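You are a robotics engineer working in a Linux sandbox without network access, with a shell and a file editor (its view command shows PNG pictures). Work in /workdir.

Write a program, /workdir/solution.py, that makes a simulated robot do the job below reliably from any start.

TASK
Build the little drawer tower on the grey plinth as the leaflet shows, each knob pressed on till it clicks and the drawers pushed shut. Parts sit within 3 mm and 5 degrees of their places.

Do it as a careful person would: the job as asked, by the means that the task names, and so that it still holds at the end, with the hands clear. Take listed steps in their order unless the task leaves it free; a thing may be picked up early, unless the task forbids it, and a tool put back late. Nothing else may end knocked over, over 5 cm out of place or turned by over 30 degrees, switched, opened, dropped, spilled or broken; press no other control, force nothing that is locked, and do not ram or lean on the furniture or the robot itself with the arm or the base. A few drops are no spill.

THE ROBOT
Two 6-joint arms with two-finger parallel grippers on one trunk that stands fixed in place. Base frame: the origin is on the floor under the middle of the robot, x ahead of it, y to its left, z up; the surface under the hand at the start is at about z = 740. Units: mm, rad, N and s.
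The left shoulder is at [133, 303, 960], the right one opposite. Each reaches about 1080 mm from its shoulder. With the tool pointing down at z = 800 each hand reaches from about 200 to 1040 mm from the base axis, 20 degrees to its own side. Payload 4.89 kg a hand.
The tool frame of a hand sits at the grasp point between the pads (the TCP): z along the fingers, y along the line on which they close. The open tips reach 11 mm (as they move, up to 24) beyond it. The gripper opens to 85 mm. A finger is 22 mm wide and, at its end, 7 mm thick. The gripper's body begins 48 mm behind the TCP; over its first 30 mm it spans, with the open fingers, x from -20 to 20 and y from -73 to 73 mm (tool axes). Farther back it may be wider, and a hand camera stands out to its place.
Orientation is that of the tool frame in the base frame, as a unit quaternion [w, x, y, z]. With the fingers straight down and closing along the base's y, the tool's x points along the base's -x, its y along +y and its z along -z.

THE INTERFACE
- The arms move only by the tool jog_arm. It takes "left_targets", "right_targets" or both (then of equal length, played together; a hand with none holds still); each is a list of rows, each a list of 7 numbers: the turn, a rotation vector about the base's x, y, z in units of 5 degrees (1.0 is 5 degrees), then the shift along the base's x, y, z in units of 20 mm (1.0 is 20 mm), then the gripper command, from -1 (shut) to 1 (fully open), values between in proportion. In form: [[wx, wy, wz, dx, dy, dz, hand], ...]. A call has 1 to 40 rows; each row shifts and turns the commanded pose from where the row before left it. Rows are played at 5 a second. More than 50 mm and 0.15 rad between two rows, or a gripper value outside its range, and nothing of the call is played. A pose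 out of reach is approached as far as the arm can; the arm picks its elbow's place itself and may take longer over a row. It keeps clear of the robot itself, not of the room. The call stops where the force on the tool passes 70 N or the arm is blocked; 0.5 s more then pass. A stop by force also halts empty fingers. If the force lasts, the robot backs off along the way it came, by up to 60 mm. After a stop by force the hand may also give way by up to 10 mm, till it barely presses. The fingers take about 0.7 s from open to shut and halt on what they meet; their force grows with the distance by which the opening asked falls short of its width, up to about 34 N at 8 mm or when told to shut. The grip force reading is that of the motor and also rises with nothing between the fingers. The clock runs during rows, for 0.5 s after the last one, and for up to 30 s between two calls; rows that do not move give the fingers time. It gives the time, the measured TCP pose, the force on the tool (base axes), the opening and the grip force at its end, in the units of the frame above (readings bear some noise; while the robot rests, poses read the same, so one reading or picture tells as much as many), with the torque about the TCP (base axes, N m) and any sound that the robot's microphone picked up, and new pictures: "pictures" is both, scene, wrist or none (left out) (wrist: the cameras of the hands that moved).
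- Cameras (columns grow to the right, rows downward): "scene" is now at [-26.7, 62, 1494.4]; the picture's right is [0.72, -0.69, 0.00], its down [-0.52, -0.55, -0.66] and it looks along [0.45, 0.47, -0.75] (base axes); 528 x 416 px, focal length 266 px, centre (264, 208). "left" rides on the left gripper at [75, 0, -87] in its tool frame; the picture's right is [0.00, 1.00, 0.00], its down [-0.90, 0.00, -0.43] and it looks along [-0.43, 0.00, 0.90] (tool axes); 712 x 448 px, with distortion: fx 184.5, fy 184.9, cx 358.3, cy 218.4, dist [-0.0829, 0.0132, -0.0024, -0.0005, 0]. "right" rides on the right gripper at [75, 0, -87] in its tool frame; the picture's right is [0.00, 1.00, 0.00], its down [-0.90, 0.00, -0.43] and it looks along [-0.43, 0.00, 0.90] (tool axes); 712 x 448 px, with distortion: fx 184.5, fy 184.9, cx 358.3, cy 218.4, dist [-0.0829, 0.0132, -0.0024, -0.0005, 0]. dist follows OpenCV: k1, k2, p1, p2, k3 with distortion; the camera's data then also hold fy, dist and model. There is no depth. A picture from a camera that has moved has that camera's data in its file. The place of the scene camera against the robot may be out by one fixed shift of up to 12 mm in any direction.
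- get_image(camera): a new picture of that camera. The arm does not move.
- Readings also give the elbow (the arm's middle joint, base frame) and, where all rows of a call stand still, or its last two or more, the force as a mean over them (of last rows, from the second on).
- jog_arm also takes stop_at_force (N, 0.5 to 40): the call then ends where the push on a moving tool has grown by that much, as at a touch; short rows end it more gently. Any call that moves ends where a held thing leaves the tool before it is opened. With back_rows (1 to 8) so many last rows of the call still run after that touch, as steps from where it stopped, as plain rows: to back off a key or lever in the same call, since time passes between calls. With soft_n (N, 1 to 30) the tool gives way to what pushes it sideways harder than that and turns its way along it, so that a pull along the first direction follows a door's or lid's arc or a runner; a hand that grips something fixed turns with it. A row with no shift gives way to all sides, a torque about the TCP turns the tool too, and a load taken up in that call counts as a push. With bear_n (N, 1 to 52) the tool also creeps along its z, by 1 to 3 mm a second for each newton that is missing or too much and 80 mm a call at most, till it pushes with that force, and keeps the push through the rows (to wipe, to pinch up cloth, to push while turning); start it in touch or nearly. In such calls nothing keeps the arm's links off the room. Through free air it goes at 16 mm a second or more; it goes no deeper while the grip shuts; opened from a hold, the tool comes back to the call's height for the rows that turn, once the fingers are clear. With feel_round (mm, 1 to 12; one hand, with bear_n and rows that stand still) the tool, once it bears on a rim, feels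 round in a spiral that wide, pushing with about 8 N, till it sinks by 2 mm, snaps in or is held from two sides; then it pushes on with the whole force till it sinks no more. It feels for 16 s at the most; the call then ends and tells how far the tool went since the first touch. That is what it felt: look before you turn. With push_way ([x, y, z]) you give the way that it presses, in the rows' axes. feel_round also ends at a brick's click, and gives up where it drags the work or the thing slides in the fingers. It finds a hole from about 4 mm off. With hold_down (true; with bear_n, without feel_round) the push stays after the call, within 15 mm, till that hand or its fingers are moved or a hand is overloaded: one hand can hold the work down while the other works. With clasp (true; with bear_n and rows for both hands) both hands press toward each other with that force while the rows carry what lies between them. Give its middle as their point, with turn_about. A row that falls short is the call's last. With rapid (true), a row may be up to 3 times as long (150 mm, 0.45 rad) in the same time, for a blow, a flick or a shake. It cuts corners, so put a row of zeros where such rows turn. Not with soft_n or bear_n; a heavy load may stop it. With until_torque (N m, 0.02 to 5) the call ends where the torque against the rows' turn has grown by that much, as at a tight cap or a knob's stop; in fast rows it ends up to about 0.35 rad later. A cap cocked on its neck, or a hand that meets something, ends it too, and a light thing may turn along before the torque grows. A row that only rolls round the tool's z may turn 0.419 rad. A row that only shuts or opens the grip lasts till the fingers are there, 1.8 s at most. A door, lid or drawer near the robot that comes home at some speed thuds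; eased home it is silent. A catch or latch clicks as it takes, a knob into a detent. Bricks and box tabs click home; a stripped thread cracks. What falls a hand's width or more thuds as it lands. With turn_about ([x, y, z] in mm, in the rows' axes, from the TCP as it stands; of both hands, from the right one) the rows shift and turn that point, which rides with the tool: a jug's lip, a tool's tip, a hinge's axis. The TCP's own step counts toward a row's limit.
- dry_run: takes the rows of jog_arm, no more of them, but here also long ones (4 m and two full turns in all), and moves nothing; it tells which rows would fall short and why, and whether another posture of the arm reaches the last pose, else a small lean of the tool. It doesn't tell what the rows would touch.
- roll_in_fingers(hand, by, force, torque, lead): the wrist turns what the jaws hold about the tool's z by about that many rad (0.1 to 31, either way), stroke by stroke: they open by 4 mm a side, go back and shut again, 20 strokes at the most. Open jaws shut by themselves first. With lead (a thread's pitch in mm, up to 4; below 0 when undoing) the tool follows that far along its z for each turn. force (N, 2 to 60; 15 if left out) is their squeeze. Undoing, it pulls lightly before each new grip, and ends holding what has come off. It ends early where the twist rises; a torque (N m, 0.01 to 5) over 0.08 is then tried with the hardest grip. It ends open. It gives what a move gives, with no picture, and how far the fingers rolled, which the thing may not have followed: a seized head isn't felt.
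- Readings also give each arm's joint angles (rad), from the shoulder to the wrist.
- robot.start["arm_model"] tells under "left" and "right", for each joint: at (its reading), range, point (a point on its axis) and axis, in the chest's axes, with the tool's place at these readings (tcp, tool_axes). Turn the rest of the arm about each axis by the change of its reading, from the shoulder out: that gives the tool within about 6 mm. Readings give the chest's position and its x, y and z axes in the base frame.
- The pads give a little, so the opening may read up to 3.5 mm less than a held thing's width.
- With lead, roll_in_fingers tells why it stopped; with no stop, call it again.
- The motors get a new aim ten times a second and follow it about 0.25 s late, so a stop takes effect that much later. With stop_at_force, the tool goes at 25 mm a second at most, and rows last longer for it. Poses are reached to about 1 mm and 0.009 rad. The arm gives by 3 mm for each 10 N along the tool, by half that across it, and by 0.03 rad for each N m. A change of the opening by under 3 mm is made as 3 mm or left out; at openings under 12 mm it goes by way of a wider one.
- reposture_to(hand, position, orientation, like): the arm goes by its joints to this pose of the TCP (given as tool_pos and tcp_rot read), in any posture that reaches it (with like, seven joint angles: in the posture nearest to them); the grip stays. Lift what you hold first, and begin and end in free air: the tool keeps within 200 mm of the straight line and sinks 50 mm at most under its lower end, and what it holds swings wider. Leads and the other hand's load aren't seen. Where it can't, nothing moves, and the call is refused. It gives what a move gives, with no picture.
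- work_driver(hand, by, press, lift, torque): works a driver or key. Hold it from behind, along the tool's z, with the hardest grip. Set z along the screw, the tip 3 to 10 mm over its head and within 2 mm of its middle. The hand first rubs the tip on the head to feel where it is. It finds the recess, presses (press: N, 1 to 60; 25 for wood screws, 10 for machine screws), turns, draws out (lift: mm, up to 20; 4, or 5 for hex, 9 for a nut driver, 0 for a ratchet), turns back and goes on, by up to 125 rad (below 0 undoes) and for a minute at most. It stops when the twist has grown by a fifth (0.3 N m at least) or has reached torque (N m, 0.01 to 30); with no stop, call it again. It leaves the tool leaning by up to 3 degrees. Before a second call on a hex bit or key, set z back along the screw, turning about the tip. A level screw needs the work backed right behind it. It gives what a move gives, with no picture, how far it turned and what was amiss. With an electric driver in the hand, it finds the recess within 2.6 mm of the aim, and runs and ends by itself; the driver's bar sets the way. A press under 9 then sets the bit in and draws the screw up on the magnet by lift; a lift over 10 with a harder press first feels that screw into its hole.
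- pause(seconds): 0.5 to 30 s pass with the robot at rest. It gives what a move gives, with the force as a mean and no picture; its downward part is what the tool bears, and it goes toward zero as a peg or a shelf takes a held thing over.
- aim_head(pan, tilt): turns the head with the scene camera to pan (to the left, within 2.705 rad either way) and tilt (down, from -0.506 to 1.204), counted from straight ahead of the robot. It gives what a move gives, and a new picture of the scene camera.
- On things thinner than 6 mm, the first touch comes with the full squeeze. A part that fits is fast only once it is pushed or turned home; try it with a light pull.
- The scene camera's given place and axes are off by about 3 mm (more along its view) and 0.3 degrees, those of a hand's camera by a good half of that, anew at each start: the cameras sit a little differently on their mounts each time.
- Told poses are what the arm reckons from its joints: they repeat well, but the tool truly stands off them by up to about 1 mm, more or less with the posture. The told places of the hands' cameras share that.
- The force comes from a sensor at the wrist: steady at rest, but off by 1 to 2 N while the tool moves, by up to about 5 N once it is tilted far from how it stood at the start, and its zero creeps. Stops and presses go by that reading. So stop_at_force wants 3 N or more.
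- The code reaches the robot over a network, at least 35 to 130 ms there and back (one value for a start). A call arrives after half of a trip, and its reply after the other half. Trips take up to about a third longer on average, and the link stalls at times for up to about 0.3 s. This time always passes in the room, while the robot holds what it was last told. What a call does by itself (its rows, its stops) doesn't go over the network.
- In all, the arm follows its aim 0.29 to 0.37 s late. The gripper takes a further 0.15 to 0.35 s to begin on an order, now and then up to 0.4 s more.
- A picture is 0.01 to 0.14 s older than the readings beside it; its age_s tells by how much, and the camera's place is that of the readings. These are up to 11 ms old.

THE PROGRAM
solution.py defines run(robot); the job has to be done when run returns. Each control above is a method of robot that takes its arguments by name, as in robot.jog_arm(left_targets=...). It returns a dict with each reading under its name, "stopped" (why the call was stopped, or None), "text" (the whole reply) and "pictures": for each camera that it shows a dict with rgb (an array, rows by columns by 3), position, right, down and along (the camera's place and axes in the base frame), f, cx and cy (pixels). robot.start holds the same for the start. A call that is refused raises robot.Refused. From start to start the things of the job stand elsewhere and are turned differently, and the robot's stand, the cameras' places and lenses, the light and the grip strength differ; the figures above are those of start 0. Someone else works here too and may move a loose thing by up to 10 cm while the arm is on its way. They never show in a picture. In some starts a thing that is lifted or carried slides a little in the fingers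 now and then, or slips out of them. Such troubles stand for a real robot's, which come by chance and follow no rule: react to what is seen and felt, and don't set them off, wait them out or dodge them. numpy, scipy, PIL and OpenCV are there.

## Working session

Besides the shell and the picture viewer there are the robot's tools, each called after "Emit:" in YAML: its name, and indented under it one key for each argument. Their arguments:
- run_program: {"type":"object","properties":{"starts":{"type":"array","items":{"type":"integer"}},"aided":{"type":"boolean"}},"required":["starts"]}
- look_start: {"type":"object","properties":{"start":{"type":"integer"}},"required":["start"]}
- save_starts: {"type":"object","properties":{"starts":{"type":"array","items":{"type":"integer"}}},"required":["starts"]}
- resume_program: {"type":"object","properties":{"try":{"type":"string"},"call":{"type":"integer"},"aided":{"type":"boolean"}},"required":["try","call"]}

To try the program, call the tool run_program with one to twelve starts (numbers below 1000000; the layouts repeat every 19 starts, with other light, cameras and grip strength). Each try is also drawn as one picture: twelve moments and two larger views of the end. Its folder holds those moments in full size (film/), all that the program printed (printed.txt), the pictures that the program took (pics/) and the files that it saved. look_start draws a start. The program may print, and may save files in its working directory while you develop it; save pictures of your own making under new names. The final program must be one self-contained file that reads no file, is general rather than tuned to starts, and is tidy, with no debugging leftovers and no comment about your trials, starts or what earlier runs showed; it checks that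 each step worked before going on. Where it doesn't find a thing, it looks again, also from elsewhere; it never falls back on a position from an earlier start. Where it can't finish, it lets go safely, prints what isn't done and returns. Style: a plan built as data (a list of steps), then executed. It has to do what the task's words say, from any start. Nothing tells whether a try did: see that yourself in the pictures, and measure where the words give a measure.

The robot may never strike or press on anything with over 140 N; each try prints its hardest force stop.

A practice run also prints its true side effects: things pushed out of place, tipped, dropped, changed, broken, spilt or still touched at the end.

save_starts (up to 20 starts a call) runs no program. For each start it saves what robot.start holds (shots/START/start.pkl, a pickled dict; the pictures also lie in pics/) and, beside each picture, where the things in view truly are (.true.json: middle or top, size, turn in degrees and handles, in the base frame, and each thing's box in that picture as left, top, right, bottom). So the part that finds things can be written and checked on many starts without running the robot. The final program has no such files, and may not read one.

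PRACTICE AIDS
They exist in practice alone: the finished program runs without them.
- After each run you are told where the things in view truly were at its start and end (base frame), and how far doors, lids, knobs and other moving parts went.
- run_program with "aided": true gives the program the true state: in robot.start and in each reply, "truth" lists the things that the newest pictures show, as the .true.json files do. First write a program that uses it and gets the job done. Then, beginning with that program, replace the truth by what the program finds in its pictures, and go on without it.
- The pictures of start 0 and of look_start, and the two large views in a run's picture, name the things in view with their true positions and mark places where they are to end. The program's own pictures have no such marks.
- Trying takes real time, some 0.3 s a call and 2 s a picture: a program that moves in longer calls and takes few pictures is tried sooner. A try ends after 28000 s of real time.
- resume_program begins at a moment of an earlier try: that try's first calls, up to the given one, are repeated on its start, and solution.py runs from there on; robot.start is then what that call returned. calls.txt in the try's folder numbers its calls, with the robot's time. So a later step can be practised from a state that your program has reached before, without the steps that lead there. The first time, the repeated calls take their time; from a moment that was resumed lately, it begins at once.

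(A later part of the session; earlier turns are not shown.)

```bash
cd /workdir && cat src/f_*.py src/g_*.py
```

```text
# ---------------------------------------------------------------- room to move

LOWEST = np.array([-2.2, -0.55, 0.2, -1.05, 0.55, -3.0])          # joint angles that keep the arm off itself
HIGHEST = np.array([2.2, 1.5, 2.72, 4.6, 2.5, 3.0])
LEVERS = np.array([650.0, 650.0, 500.0, 300.0, 270.0, 130.0])     # about how far a joint moves the hand for each rad
TUCKED = np.array([-0.25, 1.8, 1.55, 1.57])                       # the middle joints of an arm that is drawn in
LINKS = [(0, 1, 62, 3), (1, 2, 70, 2), (2, 3, 50, 7), (3, 4, 58, 3), (4, 5, 58, 3)]     # corners, radius, balls
AMPLE, SAFE = 40.0, 14.0                                          # room that counts as plenty; room kept on the way


def capsule(a, b, radius):
    length = np.linalg.norm(b - a)
    return Solid(aim(b - a + 1e-6, np.array([0.6, 0.5, 0.4]), (a + b) / 2), radius + length / 2 * Z, radius)


def arm_solids(side, q, opening):
    T, corners = posture(side, q)
    hand = [capsule(*carry(T, np.array(ends, float)), radius) for ends, radius in (
        ([(0, 0, -HAND), (0, 0, -100)], 45), ([(-40, 0, -100), (78, 0, -100)], 30), ([(0, -45, -65), (0, 45, -65)], 28),
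        *(([(0, s * (opening / 2 + 15), -35), (0, s * (opening / 2 + 4), 12)], 18) for s in (-1, 1)))]
    return hand + [capsule(corners[i], corners[j], radius + 10) for i, j, radius, _ in LINKS]


@functools.cache
def walls_of(shape):
    """The shape as plain solids."""
    if not shape.hollow:
        return shape.solids
    outer, inner = ([s.pose[:3, 3] - s.half, s.pose[:3, 3] + s.half] for s in (shape.solids[0], shape.hollow))
    walls = [block(*[(outer[end][k], inner[end][k]) if k == axis else (outer[0][k], outer[1][k]) for k in range(3)])
             for axis in range(3) for end in (0, 1) if abs(outer[end][axis] - inner[end][axis]) > 0.5]
    return walls + shape.solids[1:]


@functools.cache
def skin(shape):
    """Points all over the box around the shape."""
    grid = np.array(list(itertools.product(*(np.linspace(-1, 1, 2 + int(h / 12)) for h in shape.half))))
    return shape.middle + shape.half * grid[np.abs(grid).max(1) > 0.99]


class Obstacles:
    def __init__(self, solids):
        poses, half, self.rounding = (np.array(column, np.float32) for column in zip(*solids))
        self.axes, self.centres = poses[:, :3, :3], poses[:, :3, 3]
        self.span = np.einsum('mij,mj->mi', np.abs(self.axes), half)
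        self.core = np.maximum(half - self.rounding[:, None], 0)

    def gaps(self, points, radii=0.0):
        """The room between each ball and the nearest obstacle, at most AMPLE."""
        if points.size > 30000 and len(points) > 1:
            return np.concatenate([self.gaps(half, radii) for half in np.array_split(points, 2)])
        flat = points.reshape(-1, 3).astype(np.float32)
        radii = np.broadcast_to(np.float32(radii), points.shape[:-1]).ravel()
        i, j = np.nonzero(flat[:, 2, None] - radii[:, None] < self.centres[:, 2] + self.span[:, 2] + AMPLE)
        for k in range(3):
            near = np.abs(flat[i, k] - self.centres[j, k]) < self.span[j, k] + radii[i] + AMPLE
            i, j = i[near], j[near]
        beyond = np.abs(np.einsum('ni,nij->nj', flat[i] - self.centres[j], self.axes[j])) - self.core[j]
        distance = np.linalg.norm(np.maximum(beyond, 0), axis=1) + np.minimum(beyond.max(1), 0)
        gaps = np.full(len(flat), AMPLE, np.float32)
        np.minimum.at(gaps, i, distance - self.rounding[j] - radii[i])
        return gaps.reshape(points.shape[:-1])


def ease(side, q):
    """How far postures are from the joints' limits and from touching the arm itself, roughly in rad."""
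    T, corners = posture(side, np.nan_to_num(q))
    hand = carry(T, np.array([(0, 0, 0), (0, 0, -100), LENS]))

    def distance(a, b):
        a, along = a[..., None, :], (b - a)[..., None, :]
        s = np.clip(np.sum((hand - a) * along, -1) / np.sum(along ** 2, -1), 0, 1)
        return np.linalg.norm(hand - a - s[..., None] * along, axis=-1)

    base = MOUNT * MIRROR[side]
    own = np.concatenate([distance(corners[..., 0, :], corners[..., 1, :]) - (220, 160, 160),
                          distance(base - 250 * Z, base + 60 * Z) - (260, 200, 200),
                          distance(corners[..., 2, :], corners[..., 3, :]) - (150, 135, 120)], -1)
    limits = np.concatenate([q - LOWEST, HIGHEST - q, 3.3 - q[..., 1:2] - q[..., 2:3], own / 100], -1)
    return np.nan_to_num(limits.min(-1), nan=-1.0)


def room(side, q, opening, obstacles):
    """The room around each ball of the fingers, and around each of the rest of the hand and the arm."""
    T, corners = posture(side, q)
    fingers, rest = hand_balls(opening)
    arm = [corners[..., i, :] * (1 - s) + corners[..., j, :] * s
           for i, j, _, count in LINKS for s in np.arange(1, count + 1) / count]
    points = np.concatenate([carry(T, fingers[:, :3]), carry(T, rest[:, :3]), np.stack(arm, -2)], -2)
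    radii = np.concatenate([fingers[:, 3], rest[:, 3] + 1, [r + 10 for *_, r, count in LINKS for _ in range(count)]])
    gaps = obstacles.gaps(points, radii)
    return gaps[..., :len(fingers)], gaps[..., len(fingers):]


def strain(side, paths, opening, obstacles):
    """A cost for each short path of tool poses: low with room and easy joints, infinite where it cannot be gone."""
    q = joints_for(side, paths)
    slack = ease(side, q).min(-1)
    good = (slack > 0) & (np.abs(np.diff(q, axis=-2)).max((-1, -2), initial=0) < 1.2)
    cost = np.full(good.shape, np.inf)
    if good.any():
        fingers, rest = (gaps.min(1) for gaps in room(side, q[good], opening, obstacles))
        tight = 0.5 * np.sum(np.exp(-np.abs(rest) / 7) - math.exp(-AMPLE / 7), 1) + 2 * np.exp(-slack[good] / 0.1)
        cost[good] = np.where((fingers.min(1) > -1) & (rest.min(1) > 0), tight, np.inf)
    return cost


def route(side, start, end, opening, obstacles, load=None):
    """Postures to pass between two postures, or None. load: points of what the hand holds, in the tool's axes."""
    def gap(q):
        least = np.hstack(room(side, q, opening, obstacles)).min(1)
        if load is not None:
            least = np.minimum(least, obstacles.gaps(carry(posture(side, q)[0], load)).min(-1))
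        return least

    def length(a, b):
        return np.linalg.norm((a - b) * LEVERS, axis=-1)

    ends = np.array([start, end])
    gaps, slack = gap(ends), min(ease(side, ends).min(), 0.02) - 0.02

    def free(q):
        needed = np.minimum(np.min(gaps - 1.5 + 0.08 * length(q[:, None], ends), 1), SAFE)
        return (gap(q) >= needed) & (ease(side, q) >= slack)

    def passable(a, b):
        return free(np.linspace(a, b, 3 + int(length(a, b) / 22))).all()

    if passable(start, end):
        return [start, end]
    rng = np.random.default_rng(0)
    for count, spread in ((80, 60.0), (400, 160.0)):
        share = np.clip(rng.uniform(-0.4, 1.4, (count, 1)), 0, 1)
        q = start + share * (end - start) + rng.normal(size=(count, 6)) * spread * rng.random((count, 1)) / LEVERS
        q[::4, 1:5] += rng.random((count // 4, 1)) * (TUCKED - q[::4, 1:5])
        q = joints_for(side, shift(rng.uniform(0, 150 + spread, (count, 1)) * Z) @ posture(side, q)[0])
        q = q[np.isfinite(q).all(1)]
        nodes = np.vstack([ends, q[free(q)]])
        lengths, known = length(nodes[:, None], nodes) + 80, set()
        for _ in range(count * 3):
            before = dijkstra(lengths, indices=1, return_predecessors=True)[1]
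            path = [0]
            while path[-1] not in (1, -9999):
                path.append(before[path[-1]])
            if path[-1] != 1:
                break
            for i, j in set(zip(path, path[1:])) - known:
                if not passable(nodes[i], nodes[j]):
                    lengths[i, j] = lengths[j, i] = np.inf
                    break
                known.add((i, j))
            else:
                return list(nodes[path])
    return None


# ---------------------------------------------------------------- grips and strokes

Grips = namedtuple('Grips', 'poses costs opening width')       # tool poses in a part's axes
Way = namedtuple('Way', 'cost side grips grip origin goal')    # with the part's pose as it is taken and as it is left
Step = namedtuple('Step', 'action part level')

SIDES, OTHER = ('left', 'right'), {'left': 'right', 'right': 'left'}
BACK, LIFT = shift([-70 * Z, -35 * Z, 0 * Z]), shift(70 * Z)
PAD, PINCH, STRADDLE = 11.0, 24.0, 36.0               # half a finger's width; openings around a wall and a knob
SHUT, PROUD = -55.7, 50.0                             # y of a shut drawer's front; how far it stands out when let go
TILTS = (0, 15, -15, 30, -30, 40, -40, 50, -50, 58, -58)


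def clear_grips(shape, poses, costs, opening, width):
    balls = np.vstack(hand_balls(opening))
    gaps = Obstacles(walls_of(shape)).gaps(carry(np.array(poses)[:, None] @ BACK, balls[:, :3]), balls[:, 3])
    clear = gaps.min((1, 2)) > -0.5
    return Grips(np.array(poses)[clear], np.array(costs)[clear], opening, width)


def reaching(rim, down, along, tilt, flip, depth, width=0.0):
    """The tool with its fingertips this deep beyond a point on a rim, tilted along the rim."""
    cos, sin, _ = heading(tilt)
    return aim(along * sin + down * cos, flip * along, rim + (depth - PAD * abs(sin)) * down) @ shift(-fingertip(width) * Z)


def rim_grips(shape, offsets, depths, tilts=TILTS, walls=slice(4)):
    """Pinches on the walls of an open box."""
    poses, costs = [], []
    for wall in (w for w in walls_of(shape)[walls] if w.half[2] > 2):
        along = Y if wall.half[0] < 2 else X
        for offset, depth, tilt, flip in itertools.product(offsets, depths, tilts, (-1, 1)):
            poses.append(reaching(wall.pose[:3, 3] + offset * along + wall.half[2] * Z, -Z, along, tilt, flip, depth))
            costs.append(0.3 * (tilt / 45) ** 2 + 0.3 * (offset / 35) ** 2 + (depths[0] - depth) / 25)
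    return clear_grips(shape, poses, costs, PINCH, 2 * walls_of(shape)[0].half[0])


def corner_grips():
    """Grips across a drawer's height at its front corners."""
    choices = list(itertools.product((-39, 39), TILTS[:7], (-1, 1)))
    poses = [reaching(np.array([x, 0, DRAWER_HEIGHT / 2]), Y, X, tilt, flip, 24, DRAWER_HEIGHT) for x, tilt, flip in choices]
    return clear_grips(DRAWER, poses, [0.4 * (tilt / 45) ** 2 for _, tilt, _ in choices], 58.0, DRAWER_HEIGHT)


def pointings(choices, opening, width):
    """The tool at an angle to the z axis, the foremost corner of its fingertips at a place: (angle, place, cost)."""
    poses, costs = [], []
    for (angle, place, cost), flip in itertools.product(choices, (1, -1)):
        T = turn(Y, -angle) @ aim(-Z, flip * X)
        poses.append(shift(place - carry(T, np.array([[-flip * PAD * (angle > 0), 0, fingertip(width)]]))[0]) @ T)
        costs.append(cost + 1.0 * (flip < 0 < width))
    return Grips(np.array(poses), np.array(costs), opening, width)


def placed(grips, frames):
    """The same grips in each of the frames."""
    poses = (frames[:, None] @ grips.poses).reshape(-1, 4, 4)
    return grips._replace(poses=poses, costs=np.tile(grips.costs, len(frames)))


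GRIPS = {                                             # those with which a part can be built in
    FRAME: rim_grips(FRAME, (0, -25, 25), (24,)),
    TOP: rim_grips(TOP, (0, -30, 30), (11.5,)),
    DRAWER: rim_grips(DRAWER, (-18,), (25, 18), (30, 38, 45), slice(2)),
    KNOB: pointings([(45, (0, 0, 2.5), 0), (30, (-2.7, 0, 2.5), 0.3), (60, (2.7, 0, 2.5), 0.3), (60, (-2, 0, 2.5), 1)],
                    STRADDLE, 21.0),
}
SPARE_GRIPS = {                                       # others, with which it can be moved or turned over
    DRAWER: [corner_grips(), rim_grips(DRAWER, (0, -20, 20), (24,)),
             placed(pointings([(45, (-1.5, 0, 1.2), 2)], PINCH, 5.6), aim(-Y, np.array([Z, -Z]), (0, 0, 20.4)))],
    KNOB: [placed(GRIPS[KNOB], shift([16.5 * Z]) @ turn(X, 180))],
}
PUSHES = pointings([(45, (0, 0, 0), 0), (30, (0, 0, 0), 0.1), (55, (0, 0, 0), 0.1)], STRADDLE, STRADDLE)
HOLDS = pointings([(angle, (-x, 0, 13), (angle / 55) ** 2 + x / 50) for angle in (0, 20, 40, 55) for x in (0, 20)], 0, 0)
STROKES = {                                           # a part's way to its seat, in the seat's axes
    FRAME: shift([30 * Z, 0 * Z]),
    TOP: shift([30 * Z, 0 * Z]),
    DRAWER: shift([(0, -distance, 1.8) for distance in (DRAWER_LENGTH + 22, 90, PROUD)]),
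    KNOB: shift([30 * Z, 0 * Z]),
}


def seat(shape, level):
    """Where a part belongs, in the tower's axes."""
    floor = PLINTH_HEIGHT + STOREY * level
    if shape is KNOB:
        return aim(-Y, -Z, (0, SHUT, floor + FLOOR + DRAWER_HEIGHT / 2))
    return shift((0, SHUT, floor + FLOOR) if shape is DRAWER else (0, 0, floor))


def alike(name, T):
    """All the poses that are the same as T for this thing."""
    return T @ turn(Z, np.arange(0, 360, kind_of(name).period or 22.5))


def fitting(side, frames, stroke, grips, obstacles, after=np.eye(4)):
    """The cost of each grip in each of the frames, along the stroke and back out."""
    tools = frames[:, None, None] @ stroke @ grips.poses[:, None]
    return strain(side, np.concatenate([after @ tools, tools[:, :, -1:] @ BACK[::-1]], 2), grips.opening, obstacles)


def some(grips, which):
    return grips._replace(poses=grips.poses[which], costs=grips.costs[which])


# ---------------------------------------------------------------- what is known of the desk

TRAYS = ['frame tray', 'drawer tray']


class World:
    """The poses of the loose things, and the tower with the parts that are built into it."""

    def __init__(self):
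        self.loose, self.built, self.tower, self.parked = {}, {}, np.eye(4), {}
        self.bounds = [block((-600, 2000), (-1500, 1800), (0, DESK_HEIGHT)), rod(-60, 0, (700, 1650), 130)]

    def copy(self):
        other = World()
        other.__dict__.update(self.__dict__, loose=dict(self.loose), built=dict(self.built))
        return other

    def things(self, without=()):
        poses = {**self.loose, **{name: self.tower @ T for name, T in self.built.items()}}
        return [(shape_of(name), T) for name, T in poses.items() if name not in without]

    def solids(self, without=()):
        solids = [s for shape, T in self.things(without) for s in moved(walls_of(shape), T)]
        if 'leaflet' in self.loose:
            board = LEAFLET.solids[0]
            solids += moved([board._replace(half=board.half + 6), block((-215, 215), (50, 105), (0, 265))],
                            self.loose['leaflet'])
        return solids + self.bounds

    def obstacles(self, side, without=(), other=None):
        """What one arm must keep clear of; other: the other arm as solids, if it is not parked."""
        return Obstacles(self.solids(without) + (other or arm_solids(OTHER[side], self.parked[OTHER[side]], FULL_OPENING)))

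    def footprint(self, names):
        return np.vstack([carry(self.loose[name], shape_of(name).corners) for name in names])

    def fence(self):
        """Bounds the room a little beyond the outermost things on the sides away from the robot; picks parking places."""
        trays, spread = self.footprint(TRAYS), self.footprint(TRAYS + ['leaflet'])
        for quarter in range(4):
            T = turn(Z, bearing(self.loose['frame tray'][:3, 0]) + 90 * quarter)
            edge, bases = (spread @ T[:3, 0]).max(), max(MOUNT * MIRROR[side] @ T[:3, 0] for side in SIDES)
            wall = max((trays @ T[:3, 0]).max() + 190, edge + 20, bases + 340)
            if edge > bases:
                self.bounds = self.bounds + moved([block((edge + 15, 3000), (-3000, 3000), (0, DESK_HEIGHT + 115)),
                                                   block((wall, 3000), (-3000, 3000), (0, 3000))], T)
        for side in SIDES:
            out = heading(np.arange(70, -30, -10)) * MIRROR[side]
            T = aim(-Z + 0 * out, -out, MOUNT * MIRROR[side] + 400 * out + 180 * Z)
            costs = strain(side, T[:, None], FULL_OPENING, Obstacles(self.solids())) + 0.02 * np.arange(len(T))
            self.parked[side] = joints_for(side, T[costs.argmin()])

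    def floor_under(self, points):
        """The height of the desk or tray under each point."""
        heights = np.full(points.shape[:-1], DESK_HEIGHT)
        for name in set(TRAYS) & set(self.loose):
            local = carry(inverse(self.loose[name]), points)
            heights[np.all(np.abs(local[..., :2]) < shape_of(name).half[:2], -1)] += TRAY_FLOOR
        return heights

    def settled(self, name, T):
        """The pose put level on the desk or a tray, if it is nearly so."""
        shape = shape_of(name)
        up = np.round(T[2, :3]) @ T[:3, :3].T
        level = pose(Rotation.from_rotvec(np.cross(up, Z)).as_matrix(), centre_of(shape, T))
        level = level @ shift(-centre_of(shape, T)) @ T
        corners = carry(level, shape.corners)
        floors = self.floor_under(corners)
        sink = floors[0] - corners[:, 2].min()
        return shift(sink * Z) @ level if up[2] > 0.998 and np.ptp(floors) == 0 and abs(sink) < 3.5 else T

    def free_for(self, name, poses, gap):
        """At which of the poses a part stands on the desk between the known things, this far from them."""
        points = carry(poses, skin(shape_of(name)))
        within = Delaunay(self.footprint(TRAYS + ['leaflet'])[:, :2]).find_simplex(points[..., :2]) >= 0
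        points[..., 2] = np.maximum(points[..., 2], points[..., 2].min(-1, keepdims=True) + gap + 1)
        return within.all(-1) & (Obstacles(self.solids([name])).gaps(points).min(-1) > gap)

    def build(self, name, level):
        self.loose.pop(name, None)
        self.built[name] = seat(shape_of(name), level)

    def adopt(self, step):
        """Counts a loose part as built in if it is found in its place, a drawer if it lies well inside its bay."""
        name, shape = step.part, shape_of(step.part)
        goals, now = alike(name, seat(shape, step.level)), inverse(self.tower) @ self.loose[name]
        mm, degrees = apart(goals, now)
        if shape is DRAWER:
            mm = np.linalg.norm(carry(inverse(goals) @ now, DRAWER_LENGTH * Y[None])[:, 0] * (1, 0.06, 1), axis=1)
        near = {FRAME: (2.5 * (step.level > 0), 2.5), TOP: (2.5, 2.5), DRAWER: (5.5, 12), KNOB: (5, 25)}[shape]
        if np.any((mm < near[0]) & (degrees < near[1])):
            self.build(name, step.level)
            self.built[name][1, 3] = now[1, 3] if shape is DRAWER else self.built[name][1, 3]
        return name in self.built

    def stack(self, without=()):
        return Stack([(shape_of(name), T) for name, T in self.built.items() if name not in without])

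    def picks(self, name, side, grips):
        """For each grip, the cost of taking up a loose part with it, and the pose of the part to go by."""
        origins = alike(name, self.loose[name])
        costs = fitting(side, origins, np.eye(4)[None], grips, self.obstacles(side, [name]), LIFT)
        return costs.min(0) + grips.costs, origins[costs.argmin(0)]

    def placings(self, name, side, grips, goals, stroke):
        """The grips with which a part can go along the stroke to one of the goals, with their costs and goals."""
        gaps = Obstacles(self.solids([name, *self.built])).gaps(carry(goals[:, None] @ stroke, skin(shape_of(name))))
        costs = np.full((len(goals), len(grips.poses)), np.inf)
        clear = gaps.min((1, 2)) > -2
        if clear.any() and costs.size:
            costs[clear] = fitting(side, goals[clear], stroke, grips, self.obstacles(side, [name]))
        good = np.isfinite(costs.min(0))
        return some(grips._replace(costs=grips.costs + costs.min(0)), good), goals[costs.argmin(0)[good]]

    def ways(self, name, goals, stroke, choice=None):
        """Ways to bring a part along the stroke to one of the goals, best first; choice: (side, grips) pairs."""
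        ways = []
        for side, grips in choice or [(side, GRIPS[shape_of(name)]) for side in SIDES]:
            grips, ends = self.placings(name, side, grips, goals, stroke)
            if len(ends):
                costs, origins = self.picks(name, side, grips) if name in self.loose else (grips.costs, ends)
                ways += [Way(cost, side, grips, *rest) for cost, *rest in zip(costs, grips.poses, origins, ends)]
        return sorted((way for way in ways if way.cost < np.inf), key=first)

    def homing(self, step, site):
        """The goals and the stroke of a step. The first frame, once seated, slides the plinth to the site."""
        shape = shape_of(step.part)
        if shape is FRAME and step.level == 0:
            ends = alike('plinth', self.tower)
            slide = between(ends[apart(ends, site)[1].argmin()], site, 20, 12)
            goal, clear = slide[0] @ seat(FRAME, 0), self.free_for('plinth', slide[1:], 2.0).all()
            return goal[None], np.vstack([STROKES[FRAME], inverse(goal) @ slide[:len(slide) * clear] @ seat(FRAME, 0)])
        goals = alike(step.part, self.tower @ seat(shape, step.level))
        return goals[goals[:, 2, 0] < -0.3] if shape is KNOB else goals, STROKES[shape]

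    def nudge(self, side, frame, distance, grips, without=(), other=None):
        """The best way for an empty hand to come along the frame's z: its cost, and the tool's last pose in the frame."""
        rolls = turn(Z, np.arange(0, 360, 22.5))
        costs = grips.costs + fitting(side, frame @ rolls, shift([distance * Z, 0 * Z]), grips,
                                      self.obstacles(side, without, other))
        roll, grip = np.unravel_index(costs.argmin(), costs.shape)
        return costs[roll, grip], rolls[roll] @ grips.poses[grip]

    def standing_out(self, name):
        """How far from its bay a hand has to begin in order to push a drawer."""
        return max(SHUT - self.built[name][1, 3], PROUD) + 15

    def push(self, side, step):
        return self.nudge(side, self.tower @ seat(KNOB, step.level), self.standing_out(step.part), PUSHES,
                          [step.part, *(name for name in self.built if shape_of(name) is KNOB)])

    def hold(self, side, tool):
        """How the other hand best holds the tower down while this one presses a knob on, ending at this pose."""
        q = joints_for(side, shift(np.outer([0, -60], self.tower[:3, 1])) @ tool)
        presser = [s for each in q if np.isfinite(each).all() for s in arm_solids(side, each, STRADDLE)]
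        return self.nudge(OTHER[side], self.tower @ seat(TOP, 3), 30, HOLDS, other=presser)

    def with_hold(self, ways):
        """The best of the ways to press a knob on, counting the hold that goes with each."""
        best = [way for side in SIDES for way in [w for w in ways if w.side == side][:2]]
        best = [way._replace(cost=way.cost + self.hold(way.side, way.goal @ way.grip)[0]) for way in best]
        return sorted((way for way in best if way.cost < np.inf), key=first)

    def free_places(self, name, rest, near):
        """Poses around a place at which a part can rest, out of the lane in front of the tower."""
        spots = near * (1, 1, 0) + grid(range(-480, 481, 40), range(-480, 481, 40), [0])
        spots[:, 2] = self.floor_under(spots)
        spots = spots[Obstacles(self.solids([name])).gaps(spots + 25 * Z) > 15]
        poses = (shift(spots)[:, None] @ turn(Z, np.arange(0, 360, 20.0)) @ rest).reshape(-1, 4, 4)
        crowded = self.copy()
        crowded.bounds = self.bounds + moved([block((-110, 110), (-330, 0), (0, 200))], self.tower)
        return poses[crowded.free_for(name, poses, 25.0 if shape_of(name) is KNOB else 12.0)]

    def stopover(self, name, near, onward=None, choice=None):
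        """A way to set a part down in a free place, from where one of the onward (side, grips) can take it; or None."""
        sort = kind_of(name)
        if not choice:
            kinds = [GRIPS[sort.shape], *SPARE_GRIPS.get(sort.shape, [])]
            choice = [(side, some(grips, np.isfinite(self.picks(name, side, grips)[0])))
                      for grips in kinds for side in SIDES]
        for rest in sort.rests:
            usable = [(side, some(grips, (rest @ grips.poses)[:, 2, 2] < -0.2)) for side, grips in choice]
            if not any(len(grips.poses) for _, grips in usable):
                continue
            poses = self.free_places(name, rest, near)
            costs = np.full(len(poses), np.inf if onward else 0.0)
            for side, grips in onward or ():
                grips = some(grips, (rest @ grips.poses)[:, 2, 2] < -0.2)
                grips = some(grips, np.argsort(grips.costs)[:6])
                if len(grips.poses) and len(poses):
                    picks = fitting(side, poses, np.eye(4)[None], grips, self.obstacles(side, [name]), LIFT)
                    costs = np.minimum(costs, (picks + grips.costs).min(1))
            costs += np.linalg.norm(poses[:, :3, 3] - near, axis=1) / 400
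            ways = []
            for k in np.argsort(costs)[:min(np.isfinite(costs).sum(), 300)]:
                stroke = inverse(poses[k]) @ shift([40 * Z, 0 * Z]) @ poses[k]
                found = self.ways(name, alike(name, poses[k]), stroke, usable)
                ways += [way._replace(cost=way.cost + costs[k]) for way in found[:1]]
                if len(ways) == 10:
                    break
            if ways:
                return min(ways, key=first)
        return None


# ---------------------------------------------------------------- the plan

FRAMES, KNOBS = ([f'{name} {n}' for n in (1, 2, 3)] for name in ('frame', 'knob'))
DRAWERS = ['pink drawer', 'teal drawer', 'purple drawer']     # from the bottom up, as the leaflet shows them


def make_plan(world):
    """The job as a list of steps in the leaflet's order. Of like parts, one that is in no other's way goes last."""
    def in_turn(names):
        def cost(order):
            rest, total = world.copy(), 0
            for name in order:
                total += min(5, *(rest.picks(name, side, GRIPS[shape_of(name)])[0].min() for side in SIDES))
                del rest.loose[name]
            return total
        return min(itertools.permutations(names), key=cost)

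    plan = [Step('stack', name, level) for level, name in enumerate([*in_turn(FRAMES), 'top'])]
    plan += [Step(action, name, DRAWERS.index(name)) for name in in_turn(DRAWERS) for action in ('slide in', 'push shut')]
    return plan + [Step('press on', name, level) for level, name in enumerate(KNOBS)]


def choose_site(world, plan):
    """The pose for the tower at which all steps go best, as near as may be to where the plinth lies."""
    stages, stage = [], world.copy()
    for step in plan:
        grips, choice, base = GRIPS[shape_of(step.part)], [], np.inf
        for side in SIDES if step.part in stage.loose else ():
            costs = stage.picks(step.part, side, grips)[0]
            choice.append((side, some(grips, np.argsort(costs)[:min(np.isfinite(costs).sum(), 24)])))
            base = min(base, costs.min())
        stages.append((step, stage.copy(), choice, base))
        stage.build(step.part, step.level)

    def cost_of(site, step, stage, choice, base):
        stage, grips = stage.copy(), GRIPS[shape_of(step.part)]
        stage.tower = stage.tower if step is plan[0] else site
        if step.action == 'push shut':
            return min(stage.push(side, step)[0] for side in SIDES)
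        goals, stroke = stage.homing(step, site)
        if step is plan[0] and len(stroke) == len(STROKES[FRAME]):
            return np.inf
        if base == np.inf:
            return min(stage.placings(step.part, side, grips, goals, stroke)[0].costs.min(initial=np.inf) for side in SIDES)
        ways = stage.ways(step.part, goals, stroke, choice)
        ways = stage.with_hold(ways) if step.action == 'press on' else ways
        return ways[0].cost - base if ways else np.inf

    offsets = np.array(list(itertools.product(*[np.arange(-240, 241, 40)] * 2, [0])))
    sites = (shift(offsets)[:, None] @ world.tower @ turn(Z, np.arange(0, 360, 12.0))).reshape(-1, 4, 4)
    mm, degrees = apart(sites, world.tower)
    degrees = np.minimum(degrees, 180 - degrees)
    moving = mm / 100 + degrees / 60 + 0.3 * (mm + degrees > 1) + 1.5 * ((mm > 45) | (degrees > 27))
    free = world.free_for('plinth', sites, 5.0) | (moving < 0.01)
    best, least = world.tower, np.inf
    for site, total in sorted(zip(sites[free], moving[free]), key=lambda pair: pair[1]):
        costs = []
        for entry in stages:
            if total + sum(costs) >= least or sum(costs) == np.inf:
                stages.insert(0, stages.pop(int(np.argmax(costs or [0]))))
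                break
            costs.append(cost_of(site, *entry))
        if len(costs) == len(stages) and total + sum(costs) < least:
            best, least = site, total + sum(costs)
    DBG.update(sites=free.sum(), least=least, parts=[(e[0].part, round(float(cost_of(best, *e)), 1)) for e in stages])  #DBG
    return best
DBG = {}  #DBG
```

```bash
cd /workdir && cat src/h_*.py src/i_*.py
```

```text
# ---------------------------------------------------------------- moving an arm

class Setback(Exception):
    """A step did not go as it should. If things may have moved, it tells where (a pose) and which part is astray."""

    def __init__(self, message, where=None, part=None):
        super().__init__(message)
        self.where, self.part = where, part


class Arm:
    """One arm with its gripper and camera. `pose` is as measured; `target` is where the last row aimed."""

    def __init__(self, robot, side):
        self.robot, self.side = robot, side
        self.part = self.grip = self.taken = None     # the part held; the tool's pose in its axes; the Way it was taken
        self.clicked = False                          # whether a click was heard since this was last cleared
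        self.note(robot.start)
        self.target, self.opening = self.pose, self.width
        self.picture = robot.start['pictures'][side]
        self.lens = inverse(self.pose) @ camera_pose(self.picture)
        view = self.view(self.pose)
        fingers = fit(view.pads, self.pose, [view], 2.5, 0.1, axes=self.pose[:3, :3])
        if fingers.support > 0.5:
            self.lens = inverse(fingers.pose) @ view.camera

    def note(self, reply):
        w, x, y, z = reply[f'{self.side}_tcp_rot']
        self.pose = pose(Rotation.from_quat([x, y, z, w]).as_matrix(), reply[f'{self.side}_tool_pos'])
        self.width = reply[f'{self.side}_gripper_width']
        self.force = np.array(reply[f'{self.side}_contact_force'])
        self.clicked |= bool(re.search('^heard.*(snap|click)', reply.get('text', ''), re.MULTILINE))

    @property
    def joints(self):
        near = joints_for(self.side, shift(np.outer([0, -3, -10], unit(self.target[:3, 3]))) @ self.target)
        return near[np.isfinite(near).all(1).argmax()]

    @property
    def held(self):
        """The pose of the part in the hand."""
        return self.pose @ inverse(self.grip)

    def solids(self):
        solids = arm_solids(self.side, self.joints, self.width)
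        return solids + (moved(walls_of(shape_of(self.part)), self.held) if self.part else [])

    def play(self, poses, **options):
        """Goes through the poses, one in each row. Returns whether the arm went all the way."""
        poses = np.concatenate([self.target[None], poses])
        turns, shifts = twist(poses[:-1], poses[1:])
        hand = np.full(len(turns), min(2 * self.opening / FULL_OPENING - 1, 1))
        rows = np.column_stack([np.degrees(turns) / 5, shifts / 20, hand])
        for some_rows in np.array_split(rows, math.ceil(len(rows) / 40)):
            try:
                reply = self.robot.jog_arm(**{f'{self.side}_targets': some_rows.tolist()}, **options)
            except self.robot.Refused as refusal:
                self.target = self.pose
                raise Setback(f'a move was refused ({refusal})') from None
            self.note(reply)
            if reply['stopped']:
                break
        turn_off, shift_off = twist(poses[-1], self.pose)
        self.target = self.pose
        if not reply['stopped'] and np.linalg.norm(shift_off) < 1.5:      # half of a small miss is the joints' play
            self.target = pose(Rotation.from_rotvec(-turn_off / 2).as_matrix() @ self.pose[:3, :3],
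                               self.pose[:3, 3] - shift_off / 2)
        if self.part and self.width < 0.4 * self.taken.grips.width:
            name, self.part = self.part, None
            raise Setback(f'the {name} slipped out of the fingers', self.held, name)
        return not reply['stopped']

    def rest(self, rows, **options):
        return self.play(np.array([self.target] * rows), **options)

    def shut_to(self, opening):
        self.opening = opening
        self.rest(5)

    def go(self, poses):
        """Goes through the poses and makes sure that the hand has come to the last one, without touching anything."""
        way = np.concatenate([self.target[None], poses])
        went = self.play(poses)
        if went and np.linalg.norm(self.force) > 10:
            where = self.pose
            self.play(between(self.target, way[max(np.flatnonzero(apart(way, where)[0] > 30), default=0)])[1:])
            raise Setback(f'the {self.side} hand met something', where)
        if went and 2 < apart(self.pose, poses[-1])[0] < 25:
            went = self.play(between(self.target, poses[-1])[[-1, -1]])
        mm, degrees = apart(self.pose, poses[-1])
        if not went or mm > 4 or degrees > 2:
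            raise Setback(f'the {self.side} hand did not arrive', None if went else self.pose)

    def straight(self, *goals, step=25.0):
        legs = [between(a, b, step, 5.0)[1:] for a, b in zip([self.target, *goals], goals)]
        self.go(np.concatenate([rows for leg in legs for rows in (leg, leg[-1:])]))

    def follow(self, postures):
        legs = []
        for a, b in zip(postures, postures[1:]):
            fine = posture(self.side, np.linspace(a, b, 41))[0]
            mm, degrees = apart(fine[:-1], fine[1:])
            leg = posture(self.side, np.linspace(a, b, 2 + int(40 * max(mm.max() / 40, degrees.max() / 7.5))))[0]
            legs += [leg[1:], leg[-1:], leg[-1:]]
        self.go(np.concatenate(legs))

    def feel(self, goal, newtons, step=4.0):
        """Goes straight toward the goal until it is there or meets this much force. Returns the way left."""
        self.play(between(self.target, goal, step)[1:], stop_at_force=newtons)
        return apart(self.pose, goal)[0]

    def view(self, tool):
        """The last picture with the geometry that it has when the tool is at this pose."""
        view = View(self.picture, tool, self.lens, self.width)
        view.load = [(shape_of(self.part), tool @ inverse(self.grip))] if self.part else []
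        return view

    def look(self):
        self.picture = self.robot.get_image(camera=self.side)['pictures'][self.side]
        if self.part:
            self.gauge()
        return self.view(self.pose)

    def gauge(self):
        """Measures how the part lies in the fingers: much as it was taken, unless the picture shows that it slid."""
        shape, view = shape_of(self.part), View(self.picture, self.pose, self.lens, self.width)
        guess = self.pose @ inverse(self.taken.grip)
        axes = aim(self.pose[:3, 1], centre_of(shape, guess) - view.eye)[:3, :3]
        shows = 0.05 if shape is KNOB else 1.0        # the picture tells neither a knob's distance nor its lean
        best, *others = (fit(shape, guess, [view], (mm * shows, mm, 0.08), (0.1, 0.1, degrees * shows), (), axes, rounds)
                         for mm, degrees, rounds in ((0.7, 0.2, 3), (4, 5, 4), (9, 14, 6)))
        for found in others:
            slide = np.abs(carry(found.pose, shape.corners) - carry(best.pose, shape.corners)).max()
            if found.support > best.support + (0.05 if slide > 2 else 0.12):
                log('   SLID', f'{best.support:.2f} {found.support:.2f}', show(inverse(self.pose) @ found.pose @ self.taken.grip))  #DBG
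                best, self.taken = found, self.taken._replace(grip=inverse(found.pose) @ self.pose)
        log('   in hand', self.part, f'{best.support:.2f}', [round(float(f.support), 2) for f in others], round(best.seen), 'off', show(self.taken.grip @ inverse(self.pose) @ best.pose), 'w', self.width)  #DBG
        self.grip = inverse(best.pose) @ self.pose


# ---------------------------------------------------------------- doing the job

SURVEY = [('left', (450, 600), 10), ('left', (720, 330), 15), ('left', (620, 120), 15),
          ('right', (560, -250), 10), ('right', (680, 20), 15)]   # side, place of the hand, its tilt outward
OVERHEAD = 1100.0                                     # a height for the hand that is above all things
AHEAD = np.array([720.0, 320.0, DESK_HEIGHT])         # the middle of what the arms can reach
TRIES = 8
NUDGES = np.array([(0, 0), (0, 0), (0, 1), (0, -1), (1, 0), (-1, 0), (0, 0), (0, 0)])     # aims of a search, in turn


class Builder:
    """Carries the steps out, and keeps the world up to date with what the cameras show."""

    def __init__(self, robot):
        self.arms = {side: Arm(robot, side) for side in SIDES}
        self.world, self.site = World(), np.eye(4)
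        self.unseen = [block((420, 2000), (-1500, 1800), (0, OVERHEAD - 70))]    # room that is not known to be free
        self.lost = {}                                # parts to look for, with the places where they were last
        self.busy = SIDES[0]                          # the side whose arm worked last
        self.holder = None                            # the arm that holds the tower down
        self.misses = 0                               # how often the present part has failed to go in

    def persist(self, action, *arguments):
        """Does something, and after a setback clears things up and does it again."""
        self.misses = 0
        for tries_left in reversed(range(TRIES)):
            try:
                self.stop_holding()
                self.find_lost()
                return action(*arguments)
            except Setback as setback:
                log('SETBACK', call_no(), setback)  #DBG
                if isinstance(setback, Dropped):
                    self.lost[setback.name] = setback.place
                if not tries_left:
                    raise
                print(f'Trying again: {setback}.')

    # ---- getting about

    def obstacles(self, arm, without=()):
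        return Obstacles(self.world.solids(without) + self.arms[OTHER[arm.side]].solids() + self.unseen)

    def travel(self, arm, goal, opening=None):
        load = carry(inverse(arm.grip), skin(shape_of(arm.part))) if arm.part else None
        if opening is not None and opening < arm.opening - 1:
            arm.shut_to(opening)
        end = joints_for(arm.side, goal)
        widest = max(arm.width, opening or 0)
        path = np.isfinite(end).all() and route(arm.side, arm.joints, end, widest, self.obstacles(arm), load)
        if not path:
            raise Setback(f'no free way for the {arm.side} hand')
        if opening is not None and opening > arm.opening + 1:
            arm.opening = opening
        arm.follow(path)

    def park(self, side):
        arm, goal = self.arms[side], posture(side, self.world.parked[side])[0]
        if apart(arm.target, goal)[0] > 5:
            self.travel(arm, goal)

    def use(self, side):
        self.park(OTHER[side])
        self.busy = side
        return self.arms[side]

    # ---- looking

    def glance(self, point, distance, earlier):
        """A picture of the point from above, from another place than the earlier ones."""
        tilts, azimuths, rolls = grid((0, 17, 34), range(0, 360, 45), range(0, 360, 45)).T
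        rays = heading(azimuths) * heading(tilts)[:, 1:2] - Z * heading(tilts)[:, :1]
        eyes = point - distance * rays
        tools = aim(rays, heading(rolls), eyes) @ turn(Y, 8) @ shift(-LENS)
        sameness = sum(3 * np.exp(-np.sum((eyes - view.eye) ** 2, 1) / (0.55 * distance) ** 2) for view in earlier)
        offers = []
        for side, arm in self.arms.items():
            parked = arm_solids(OTHER[side], self.world.parked[OTHER[side]], FULL_OPENING)
            obstacles = Obstacles(self.world.solids() + self.unseen + parked)
            costs = strain(side, tools[:, None], arm.width, obstacles) + sameness + tilts / 60
            costs += np.linalg.norm(np.nan_to_num(joints_for(side, tools) - arm.joints) * LEVERS, axis=1) / 900
            if arm.part:
                load = carry(tools @ inverse(arm.grip), skin(shape_of(arm.part)))
                costs += np.where(obstacles.gaps(load).min(1) < SAFE, np.inf, 2)
            offers.append((costs.min(), arm, tools[costs.argmin()]))
        cost, arm, tool = min(offers, key=first)
        if cost == np.inf:
            return []
        self.travel(self.use(arm.side), tool)
        return [arm.look()]

    def find(self, names, views, centre, radius, distance, looks=2, fallen=False):
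        """Finds loose things around a centre, looking again from other places while some are missing."""
        near, middle = [], np.append(centre[:2], DESK_HEIGHT + 30)
        for attempt in range(4):
            for k in range(looks if attempt == 0 else 2):
                aside = heading(137 * (2 * attempt + k)) * radius * 0.2 * attempt
                near += self.glance(middle + aside, distance, near)
            found = recognise(names, views + near, centre, radius * (1 + attempt / 3), self.world.things(names), fallen)
            if len(found) == len(names):
                self.world.loose.update(found)
                return near
        raise Setback('did not find: ' + ', '.join(name for name in names if name not in found))

    def find_lost(self):
        for name, place in list(self.lost.items()):
            self.find([name], [], place, 170, 300, 3, True)
            log('  refound', name, show(self.world.loose[name]), true_error(name, self.world.loose[name]))  #DBG
            del self.lost[name]

    def survey(self):
        """Looks over the whole desk from high up, then closer at the parts."""
        world, views = self.world, []
        for arm in self.arms.values():
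            arm.straight(shift((OVERHEAD - arm.target[2, 3]) * Z) @ arm.target)
            world.parked[arm.side] = joints_for(arm.side, aim(-Z, -X, (450, 480, OVERHEAD) * MIRROR[arm.side]))
        for side, place, tilt in SURVEY:
            out = unit((np.append(place, 0) - MOUNT * MIRROR[side]) * (1, 1, 0))
            self.travel(self.use(side), aim(-Z, -out, (*place, OVERHEAD)) @ turn(Y, -tilt))
            views.append(self.arms[side].look())

        def middle(names):
            return np.mean([centre_of(shape_of(name), world.loose[name]) for name in names], 0)

        views += self.find(DRAWERS, views, AHEAD - 150 * Y, 480, 450, 0)
        views += self.find(['drawer tray'], views, middle(DRAWERS), 160, 450, 0)
        views += self.find(['frame tray'], views, AHEAD + 200 * Y, 480, 450, 0)
        views += self.find(['plinth'], views, middle(TRAYS), 200, 450, 0)
        views += self.find(['leaflet'], views, middle(['plinth']), 520, 450, 0)
        world.fence()
        self.unseen = [block((230, 2000), (-1500, 1800), (0, DESK_HEIGHT + 135))]
        views += self.find(DRAWERS + KNOBS, views, middle(['drawer tray']), 270, 290, 3)
        views += self.find(['plinth'], views, middle(['plinth']), 60, 240, 1)
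        views += self.find(FRAMES + ['top'], views, middle(['frame tray']), 220, 270, 3)
        self.unseen = []
        world.tower = world.settled('plinth', world.loose.pop('plinth'))
        world.built['plinth'] = np.eye(4)

    def sharpen(self, name, view):
        """Measures a loose part in a near view. Returns whether it is still there."""
        world, shape = self.world, shape_of(name)
        others = neighbours(shape, world.loose[name], world.things([name]))
        found = fit(shape, world.loose[name], [view], (3, 3, 1.5), (1.5, 1.5, 2.5), others)
        level = world.settled(name, found.pose)
        if level is not found.pose:
            found = fit(shape, level, [view], (1, 1, 0.4), (0.2, 0.2, 1), others)
        log('   sharpen', name, f'{found.support:.2f}', round(found.seen), 'change', show(inverse(world.loose[name]) @ found.pose), true_error(name, found.pose))  #DBG
        if found.support > 0.45:
            world.loose[name] = found.pose
        return found.support > 0.45

    def measure_tower(self, view, without=(), mm=2.5, degrees=1.5):
        """Measures where the tower stands, by all its parts but those named."""
        world = self.world
        shape = Stack([(shape_of(name), T) for name, T in world.built.items() if name not in without])
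        others = neighbours(shape, world.tower, world.things(set(world.built) - set(without)))
        upright = aim(Z, world.tower[:3, 0], world.tower[:3, 3])
        found = fit(shape, upright, [view], (mm, mm, 0.8), (0.15, 0.15, degrees), others)
        log('   tower', f'{found.support:.2f}', round(found.seen), 'change', show(inverse(world.tower) @ found.pose), found.spread.round(2), true_error('plinth', found.pose))  #DBG
        if found.support < 0.35:
            raise Setback('the tower is not where it was')
        world.tower = found.pose

    def measure_part(self, name, view, mm, degrees):
        """Measures a part of the tower. Returns the fit, with the pose in the tower's axes."""
        world = self.world
        found = fit(shape_of(name), world.tower @ world.built[name], [view], mm, degrees, world.things([name]),
                    world.tower[:3, :3])
        log('   check', name, f'{found.support:.2f}', round(found.seen), show(inverse(world.tower @ world.built[name]) @ found.pose), found.spread.round(2))  #DBG
        return found._replace(pose=inverse(world.tower) @ found.pose)

    def vantage(self, arm, home, points):
        """Takes a picture from that pose around the home pose from which the points (in the tower's axes) show best."""
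        world, obstacles = self.world, self.obstacles(arm)
        points, loose = carry(world.tower, points), world.things(world.built)
        offsets = grid(range(-110, 111, 55), range(-110, 111, 55), (0, 45, 90)) @ world.tower[:3, :3].T
        yaws = np.repeat([0, 20, -20], len(offsets))
        offsets = np.tile(offsets, (3, 1))
        goals = shift(home[:3, 3] + offsets) @ turn(Z, yaws) @ pose(home[:3, :3])
        costs = strain(arm.side, goals[:, None], arm.width, obstacles) / 10
        costs += np.linalg.norm(offsets, axis=1) / 700 + np.abs(yaws) / 250
        if arm.part:
            costs[obstacles.gaps(carry(goals @ inverse(arm.grip), skin(shape_of(arm.part)))).min(1) < 10] = np.inf
        body = [(shape_of(name), world.tower @ T) for name, T in world.built.items()]
        for k in np.flatnonzero(np.isfinite(costs)):
            view = arm.view(goals[k])
            nearness = np.minimum(150 / np.linalg.norm(points - view.eye, axis=1), 1.1)
            costs[k] -= np.mean(view.in_sight(points, loose + body) * nearness)
        if costs.min() == np.inf:
            raise Setback('no place to look from')
        log('   vantage', round(costs.min(), 2), (offsets[costs.argmin()] @ world.tower[:3, :3]).round(), yaws[costs.argmin()], '#', call_no())  #DBG
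        self.travel(arm, goals[costs.argmin()])
        return arm.look()

    def view_of_bay(self, arm, home, level):
        return self.vantage(arm, home, carry(seat(DRAWER, level), grid((-52, -26, 0, 26, 52), (-5,), (-2, 20, 42))))

    # ---- taking and leaving parts

    def take(self, name, way):
        arm, world = self.use(way.side), self.world
        log('  take', name, way.side, round(way.cost, 2), 'grip', show(way.grip), '#', call_no())  #DBG
        self.travel(arm, way.origin @ way.grip @ BACK[0], way.grips.opening)
        before = world.loose[name]
        if not self.sharpen(name, arm.look()):
            self.lost[name] = centre_of(shape_of(name), before)
            raise Setback(f'the {name} is not where it was')
        origin = world.loose[name] @ inverse(before) @ way.origin
        goal = origin @ way.grip
        arm.straight(goal @ BACK[0], goal @ BACK[1])
        if arm.feel(goal, 4.0, 5.0) > 3:
            arm.straight(arm.target @ BACK[0])
            raise Setback(f'the fingers met something on their way to the {name}')
        arm.shut_to(0.0)
        slide = inverse(goal) @ arm.pose
        log('   width', arm.width, 'at', show(slide))  #DBG
        if not max(way.grips.width - 4, 0.5 * way.grips.width) < arm.width < way.grips.width + 3:
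            arm.shut_to(way.grips.opening)
            arm.straight(arm.target @ BACK[0])
            raise Setback(f'the fingers did not close on the {name}')
        pitch = math.degrees(twist(np.eye(4), slide)[0][1])
        arm.part, arm.grip = name, way.grip @ shift(slide[:3, 3] * (1, 0, 1)) @ turn(Y, pitch)
        arm.taken = way._replace(grip=arm.grip)
        del world.loose[name]
        arm.straight(LIFT @ arm.target)
        arm.look()
        return arm

    def leave(self, arm):
        """Opens the fingers and draws them back."""
        arm.part = None
        arm.shut_to(arm.taken.grips.opening)
        arm.straight(arm.target @ BACK[0], step=15.0)

    def set_down(self, arm, goal):
        name = arm.part
        self.travel(arm, shift(40 * Z) @ goal @ arm.grip)
        arm.look()
        arm.straight(shift(10 * Z) @ goal @ arm.grip)
        arm.feel(shift(-4 * Z) @ goal @ arm.grip, 3.0, 2.0)
        self.world.loose[name] = self.world.settled(name, arm.held)
        self.leave(arm)

    def fetch(self, step):
        """Has a hand hold the step's part so that it can be built in. Returns the arm and the place in the tower."""
        world, name = self.world, step.part
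        for _ in range(4):
            goals, stroke = world.homing(step, self.site)
            for arm in self.arms.values():
                if arm.part:
                    grips = arm.taken.grips._replace(poses=arm.grip[None], costs=np.zeros(1))
                    for goal in world.placings(name, arm.side, grips, goals, stroke)[1]:
                        return arm, inverse(world.tower) @ goal
                    raise Setback('cannot put away yet')
            ways = world.ways(name, goals, stroke)
            for way in (world.with_hold(ways) if step.action == 'press on' else ways):
                return self.take(name, way), inverse(world.tower) @ way.goal
            way = world.stopover(name, goals, stroke)
            if way is None:
                break
            self.set_down(self.take(name, way), way.goal)
        raise Setback(f'no way to bring the {name} to the tower')

    def miss(self, arm, retreat, complaint):
        """Backs off after a part has failed to go in."""
        self.misses += 1
        arm.straight(shift(retreat) @ arm.target, step=10.0)
        raise Setback(complaint)

    # ---- the steps

    def stack(self, step):
        world, name = self.world, step.part
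        arm, place = self.fetch(step)
        rim = carry(place, grid((-56, -25, 25, 56), (-52, 0, 52), (4,)))
        self.measure_tower(self.vantage(arm, shift(35 * Z) @ world.tower @ place @ arm.grip, rim))
        goal = world.tower @ place @ shift([*1.3 * NUDGES[self.misses], 0])
        self.travel(arm, shift(26 * Z) @ goal @ arm.grip)
        arm.look()
        for height in (15, 10):
            arm.straight(shift(height * Z) @ goal @ arm.grip)
        log('   hover', show(inverse(goal) @ arm.held))  #DBG
        arm.feel(shift(-4 * Z) @ goal @ arm.grip, 5.0, 2.0)
        log('   seated', show(inverse(goal) @ arm.held), arm.force)  #DBG
        if arm.held[2, 3] - goal[2, 3] > 2.5:
            self.miss(arm, 25 * Z, f'the {name} did not go onto its pegs')
        world.build(name, step.level)
        if step.level == 0:
            world.tower = world.tower @ place @ inverse(seat(FRAME, 0))
            if sum(apart(world.tower, self.site)) > 6:
                site = aim(Z, self.site[:3, 0], (*self.site[:2, 3], world.tower[2, 3]))
                arm.go(between(world.tower, site, 6, 2)[1:] @ inverse(world.tower) @ arm.target)
                world.tower = site
        self.leave(arm)
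        view = arm.look()
        self.measure_tower(view)
        self.measure_part(name, view, (1, 1, 2.5), (2, 2, 1))

    def slide_in(self, step):
        world, name = self.world, step.part
        arm, place = self.fetch(step)
        self.measure_tower(self.view_of_bay(arm, world.tower @ place @ STROKES[DRAWER][0] @ arm.grip, step.level))
        across, up = NUDGES[self.misses] * (1.3, 1.0)
        goal = world.tower @ place @ shift((across, 0, up))
        self.travel(arm, goal @ STROKES[DRAWER][0] @ arm.grip)
        arm.look()
        for distance in (14, 8):
            arm.straight(goal @ shift((0, -DRAWER_LENGTH - distance, 1.3)) @ arm.grip)
        log('   ready', show(inverse(goal) @ arm.held))  #DBG
        left = arm.feel(goal @ STROKES[DRAWER][-1] @ arm.grip, 4.0)
        log('   in', round(left, 1), show(inverse(goal) @ arm.held), arm.force)  #DBG
        if left > 4:
            self.miss(arm, -(DRAWER_LENGTH - PROUD + 25 - left) * goal[:3, 1], f'the {name} stuck')
        world.built[name] = place @ shift(-PROUD * Y)
        self.leave(arm)
        view = arm.look()
        self.measure_tower(view, [name])
        self.measure_part(name, view, (1, 3, 2), (3, 1, 1))

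    def push_shut(self, step):
        world, name = self.world, step.part
        offers = [(*world.push(side, step), side) for side in SIDES]
        cost, tool, side = min(offers, key=lambda offer: offer[0] + (offer[2] != self.busy))
        arm, face = self.use(side), world.tower @ seat(KNOB, step.level)
        self.travel(arm, face @ shift((PROUD + 15) * Z) @ tool, STRADDLE)
        arm.straight(face @ shift((PROUD + 8) * Z) @ tool)
        left = arm.feel(face @ shift(-1.0 * Z) @ tool, 5.0)
        log('   pushed', round(left, 1), arm.force)  #DBG
        world.build(name, step.level)
        arm.straight(face @ shift(45 * Z) @ tool)
        view = self.view_of_bay(arm, arm.target, step.level)
        self.measure_tower(view, [name])
        self.measure_part(name, view, (0.7, 3, 0.6), 0.4)

    def hold_down(self, holder, tool):
        spot = self.world.tower @ seat(TOP, 3)
        self.travel(holder, spot @ shift(30 * Z) @ tool, 0.0)
        self.holder = holder
        holder.feel(spot @ shift(-5 * Z) @ tool, 5.0)
        holder.rest(5, bear_n=35, hold_down=True, push_way=[0, 0, -1])
        log('   hold', show(inverse(spot @ tool) @ holder.pose), holder.force)  #DBG

    def stop_holding(self):
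        holder, self.holder = self.holder, None
        if holder:
            holder.straight(shift(45 * Z) @ holder.target, step=8.0)

    def press_on(self, step):
        world, name, drawer = self.world, step.part, DRAWERS[step.level]
        arm, place = self.fetch(step)
        self.measure_tower(self.view_of_bay(arm, world.tower @ place @ shift(40 * Z) @ arm.grip, step.level))
        self.travel(arm, world.tower @ place @ shift(40 * Z) @ arm.grip)
        self.hold_down(self.arms[OTHER[arm.side]], world.hold(arm.side, world.tower @ place @ arm.grip)[1])
        arm.straight(world.tower @ place @ shift(28 * Z) @ arm.grip)
        view = arm.look()
        self.measure_tower(view, (), 1.0, 0.5)
        found = self.measure_part(drawer, view, (0.7, 0.5, 0.5), 0.3)
        goal = world.tower @ found.pose @ inverse(world.built[drawer]) @ place
        for distance in (16, 11):
            arm.straight(goal @ shift(distance * Z) @ arm.grip)
        log('   ready', show(inverse(goal) @ arm.held))  #DBG
        arm.clicked = False
        arm.feel(goal @ shift(-9 * Z) @ arm.grip, 18.0, 1.5)
        log('   pressed', show(inverse(goal) @ arm.held), arm.force, arm.clicked)  #DBG
        if not arm.clicked:
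            arm.rest(5, bear_n=22, feel_round=4, push_way=(-goal[:3, 2]).tolist())
            log('   felt round', show(inverse(goal) @ arm.held), arm.force, arm.clicked)  #DBG
        if not arm.clicked:
            arm.straight(goal @ shift(20 * Z) @ arm.grip, step=5.0)
            if SHUT - self.measure_part(drawer, arm.look(), (0.7, 12, 0.5), 0.3).pose[1, 3] < 8:
                self.miss(arm, 20 * goal[:3, 2], f'the {name} did not go onto its stud')
            arm.feel(goal @ shift(-12 * Z) @ arm.grip, 28.0, 1.5)       # the drawer came along, so the knob is half on
        world.build(name, step.level)
        self.leave(arm)
        view = arm.look()
        self.stop_holding()
        self.measure_tower(view, [name])
        self.measure_part(name, view, 1.5, 1)


def run(robot):
    builder = Builder(robot)
    builder.survey()
    for name, T in builder.world.loose.items(): log('  ', name, true_error(name, T))  #DBG
    plan = make_plan(builder.world)
    builder.site = choose_site(builder.world, plan)
    log('site', show(inverse(builder.world.tower) @ builder.site), DBG)  #DBG
    try:
        for step in plan:
            log('STEP', *step, '#', call_no())  #DBG
            builder.persist(getattr(builder, step.action.replace(' ', '_')), step)
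        for side in SIDES:
            builder.park(side)
    except Setback as setback:
        print('Not done:', step, setback)
```

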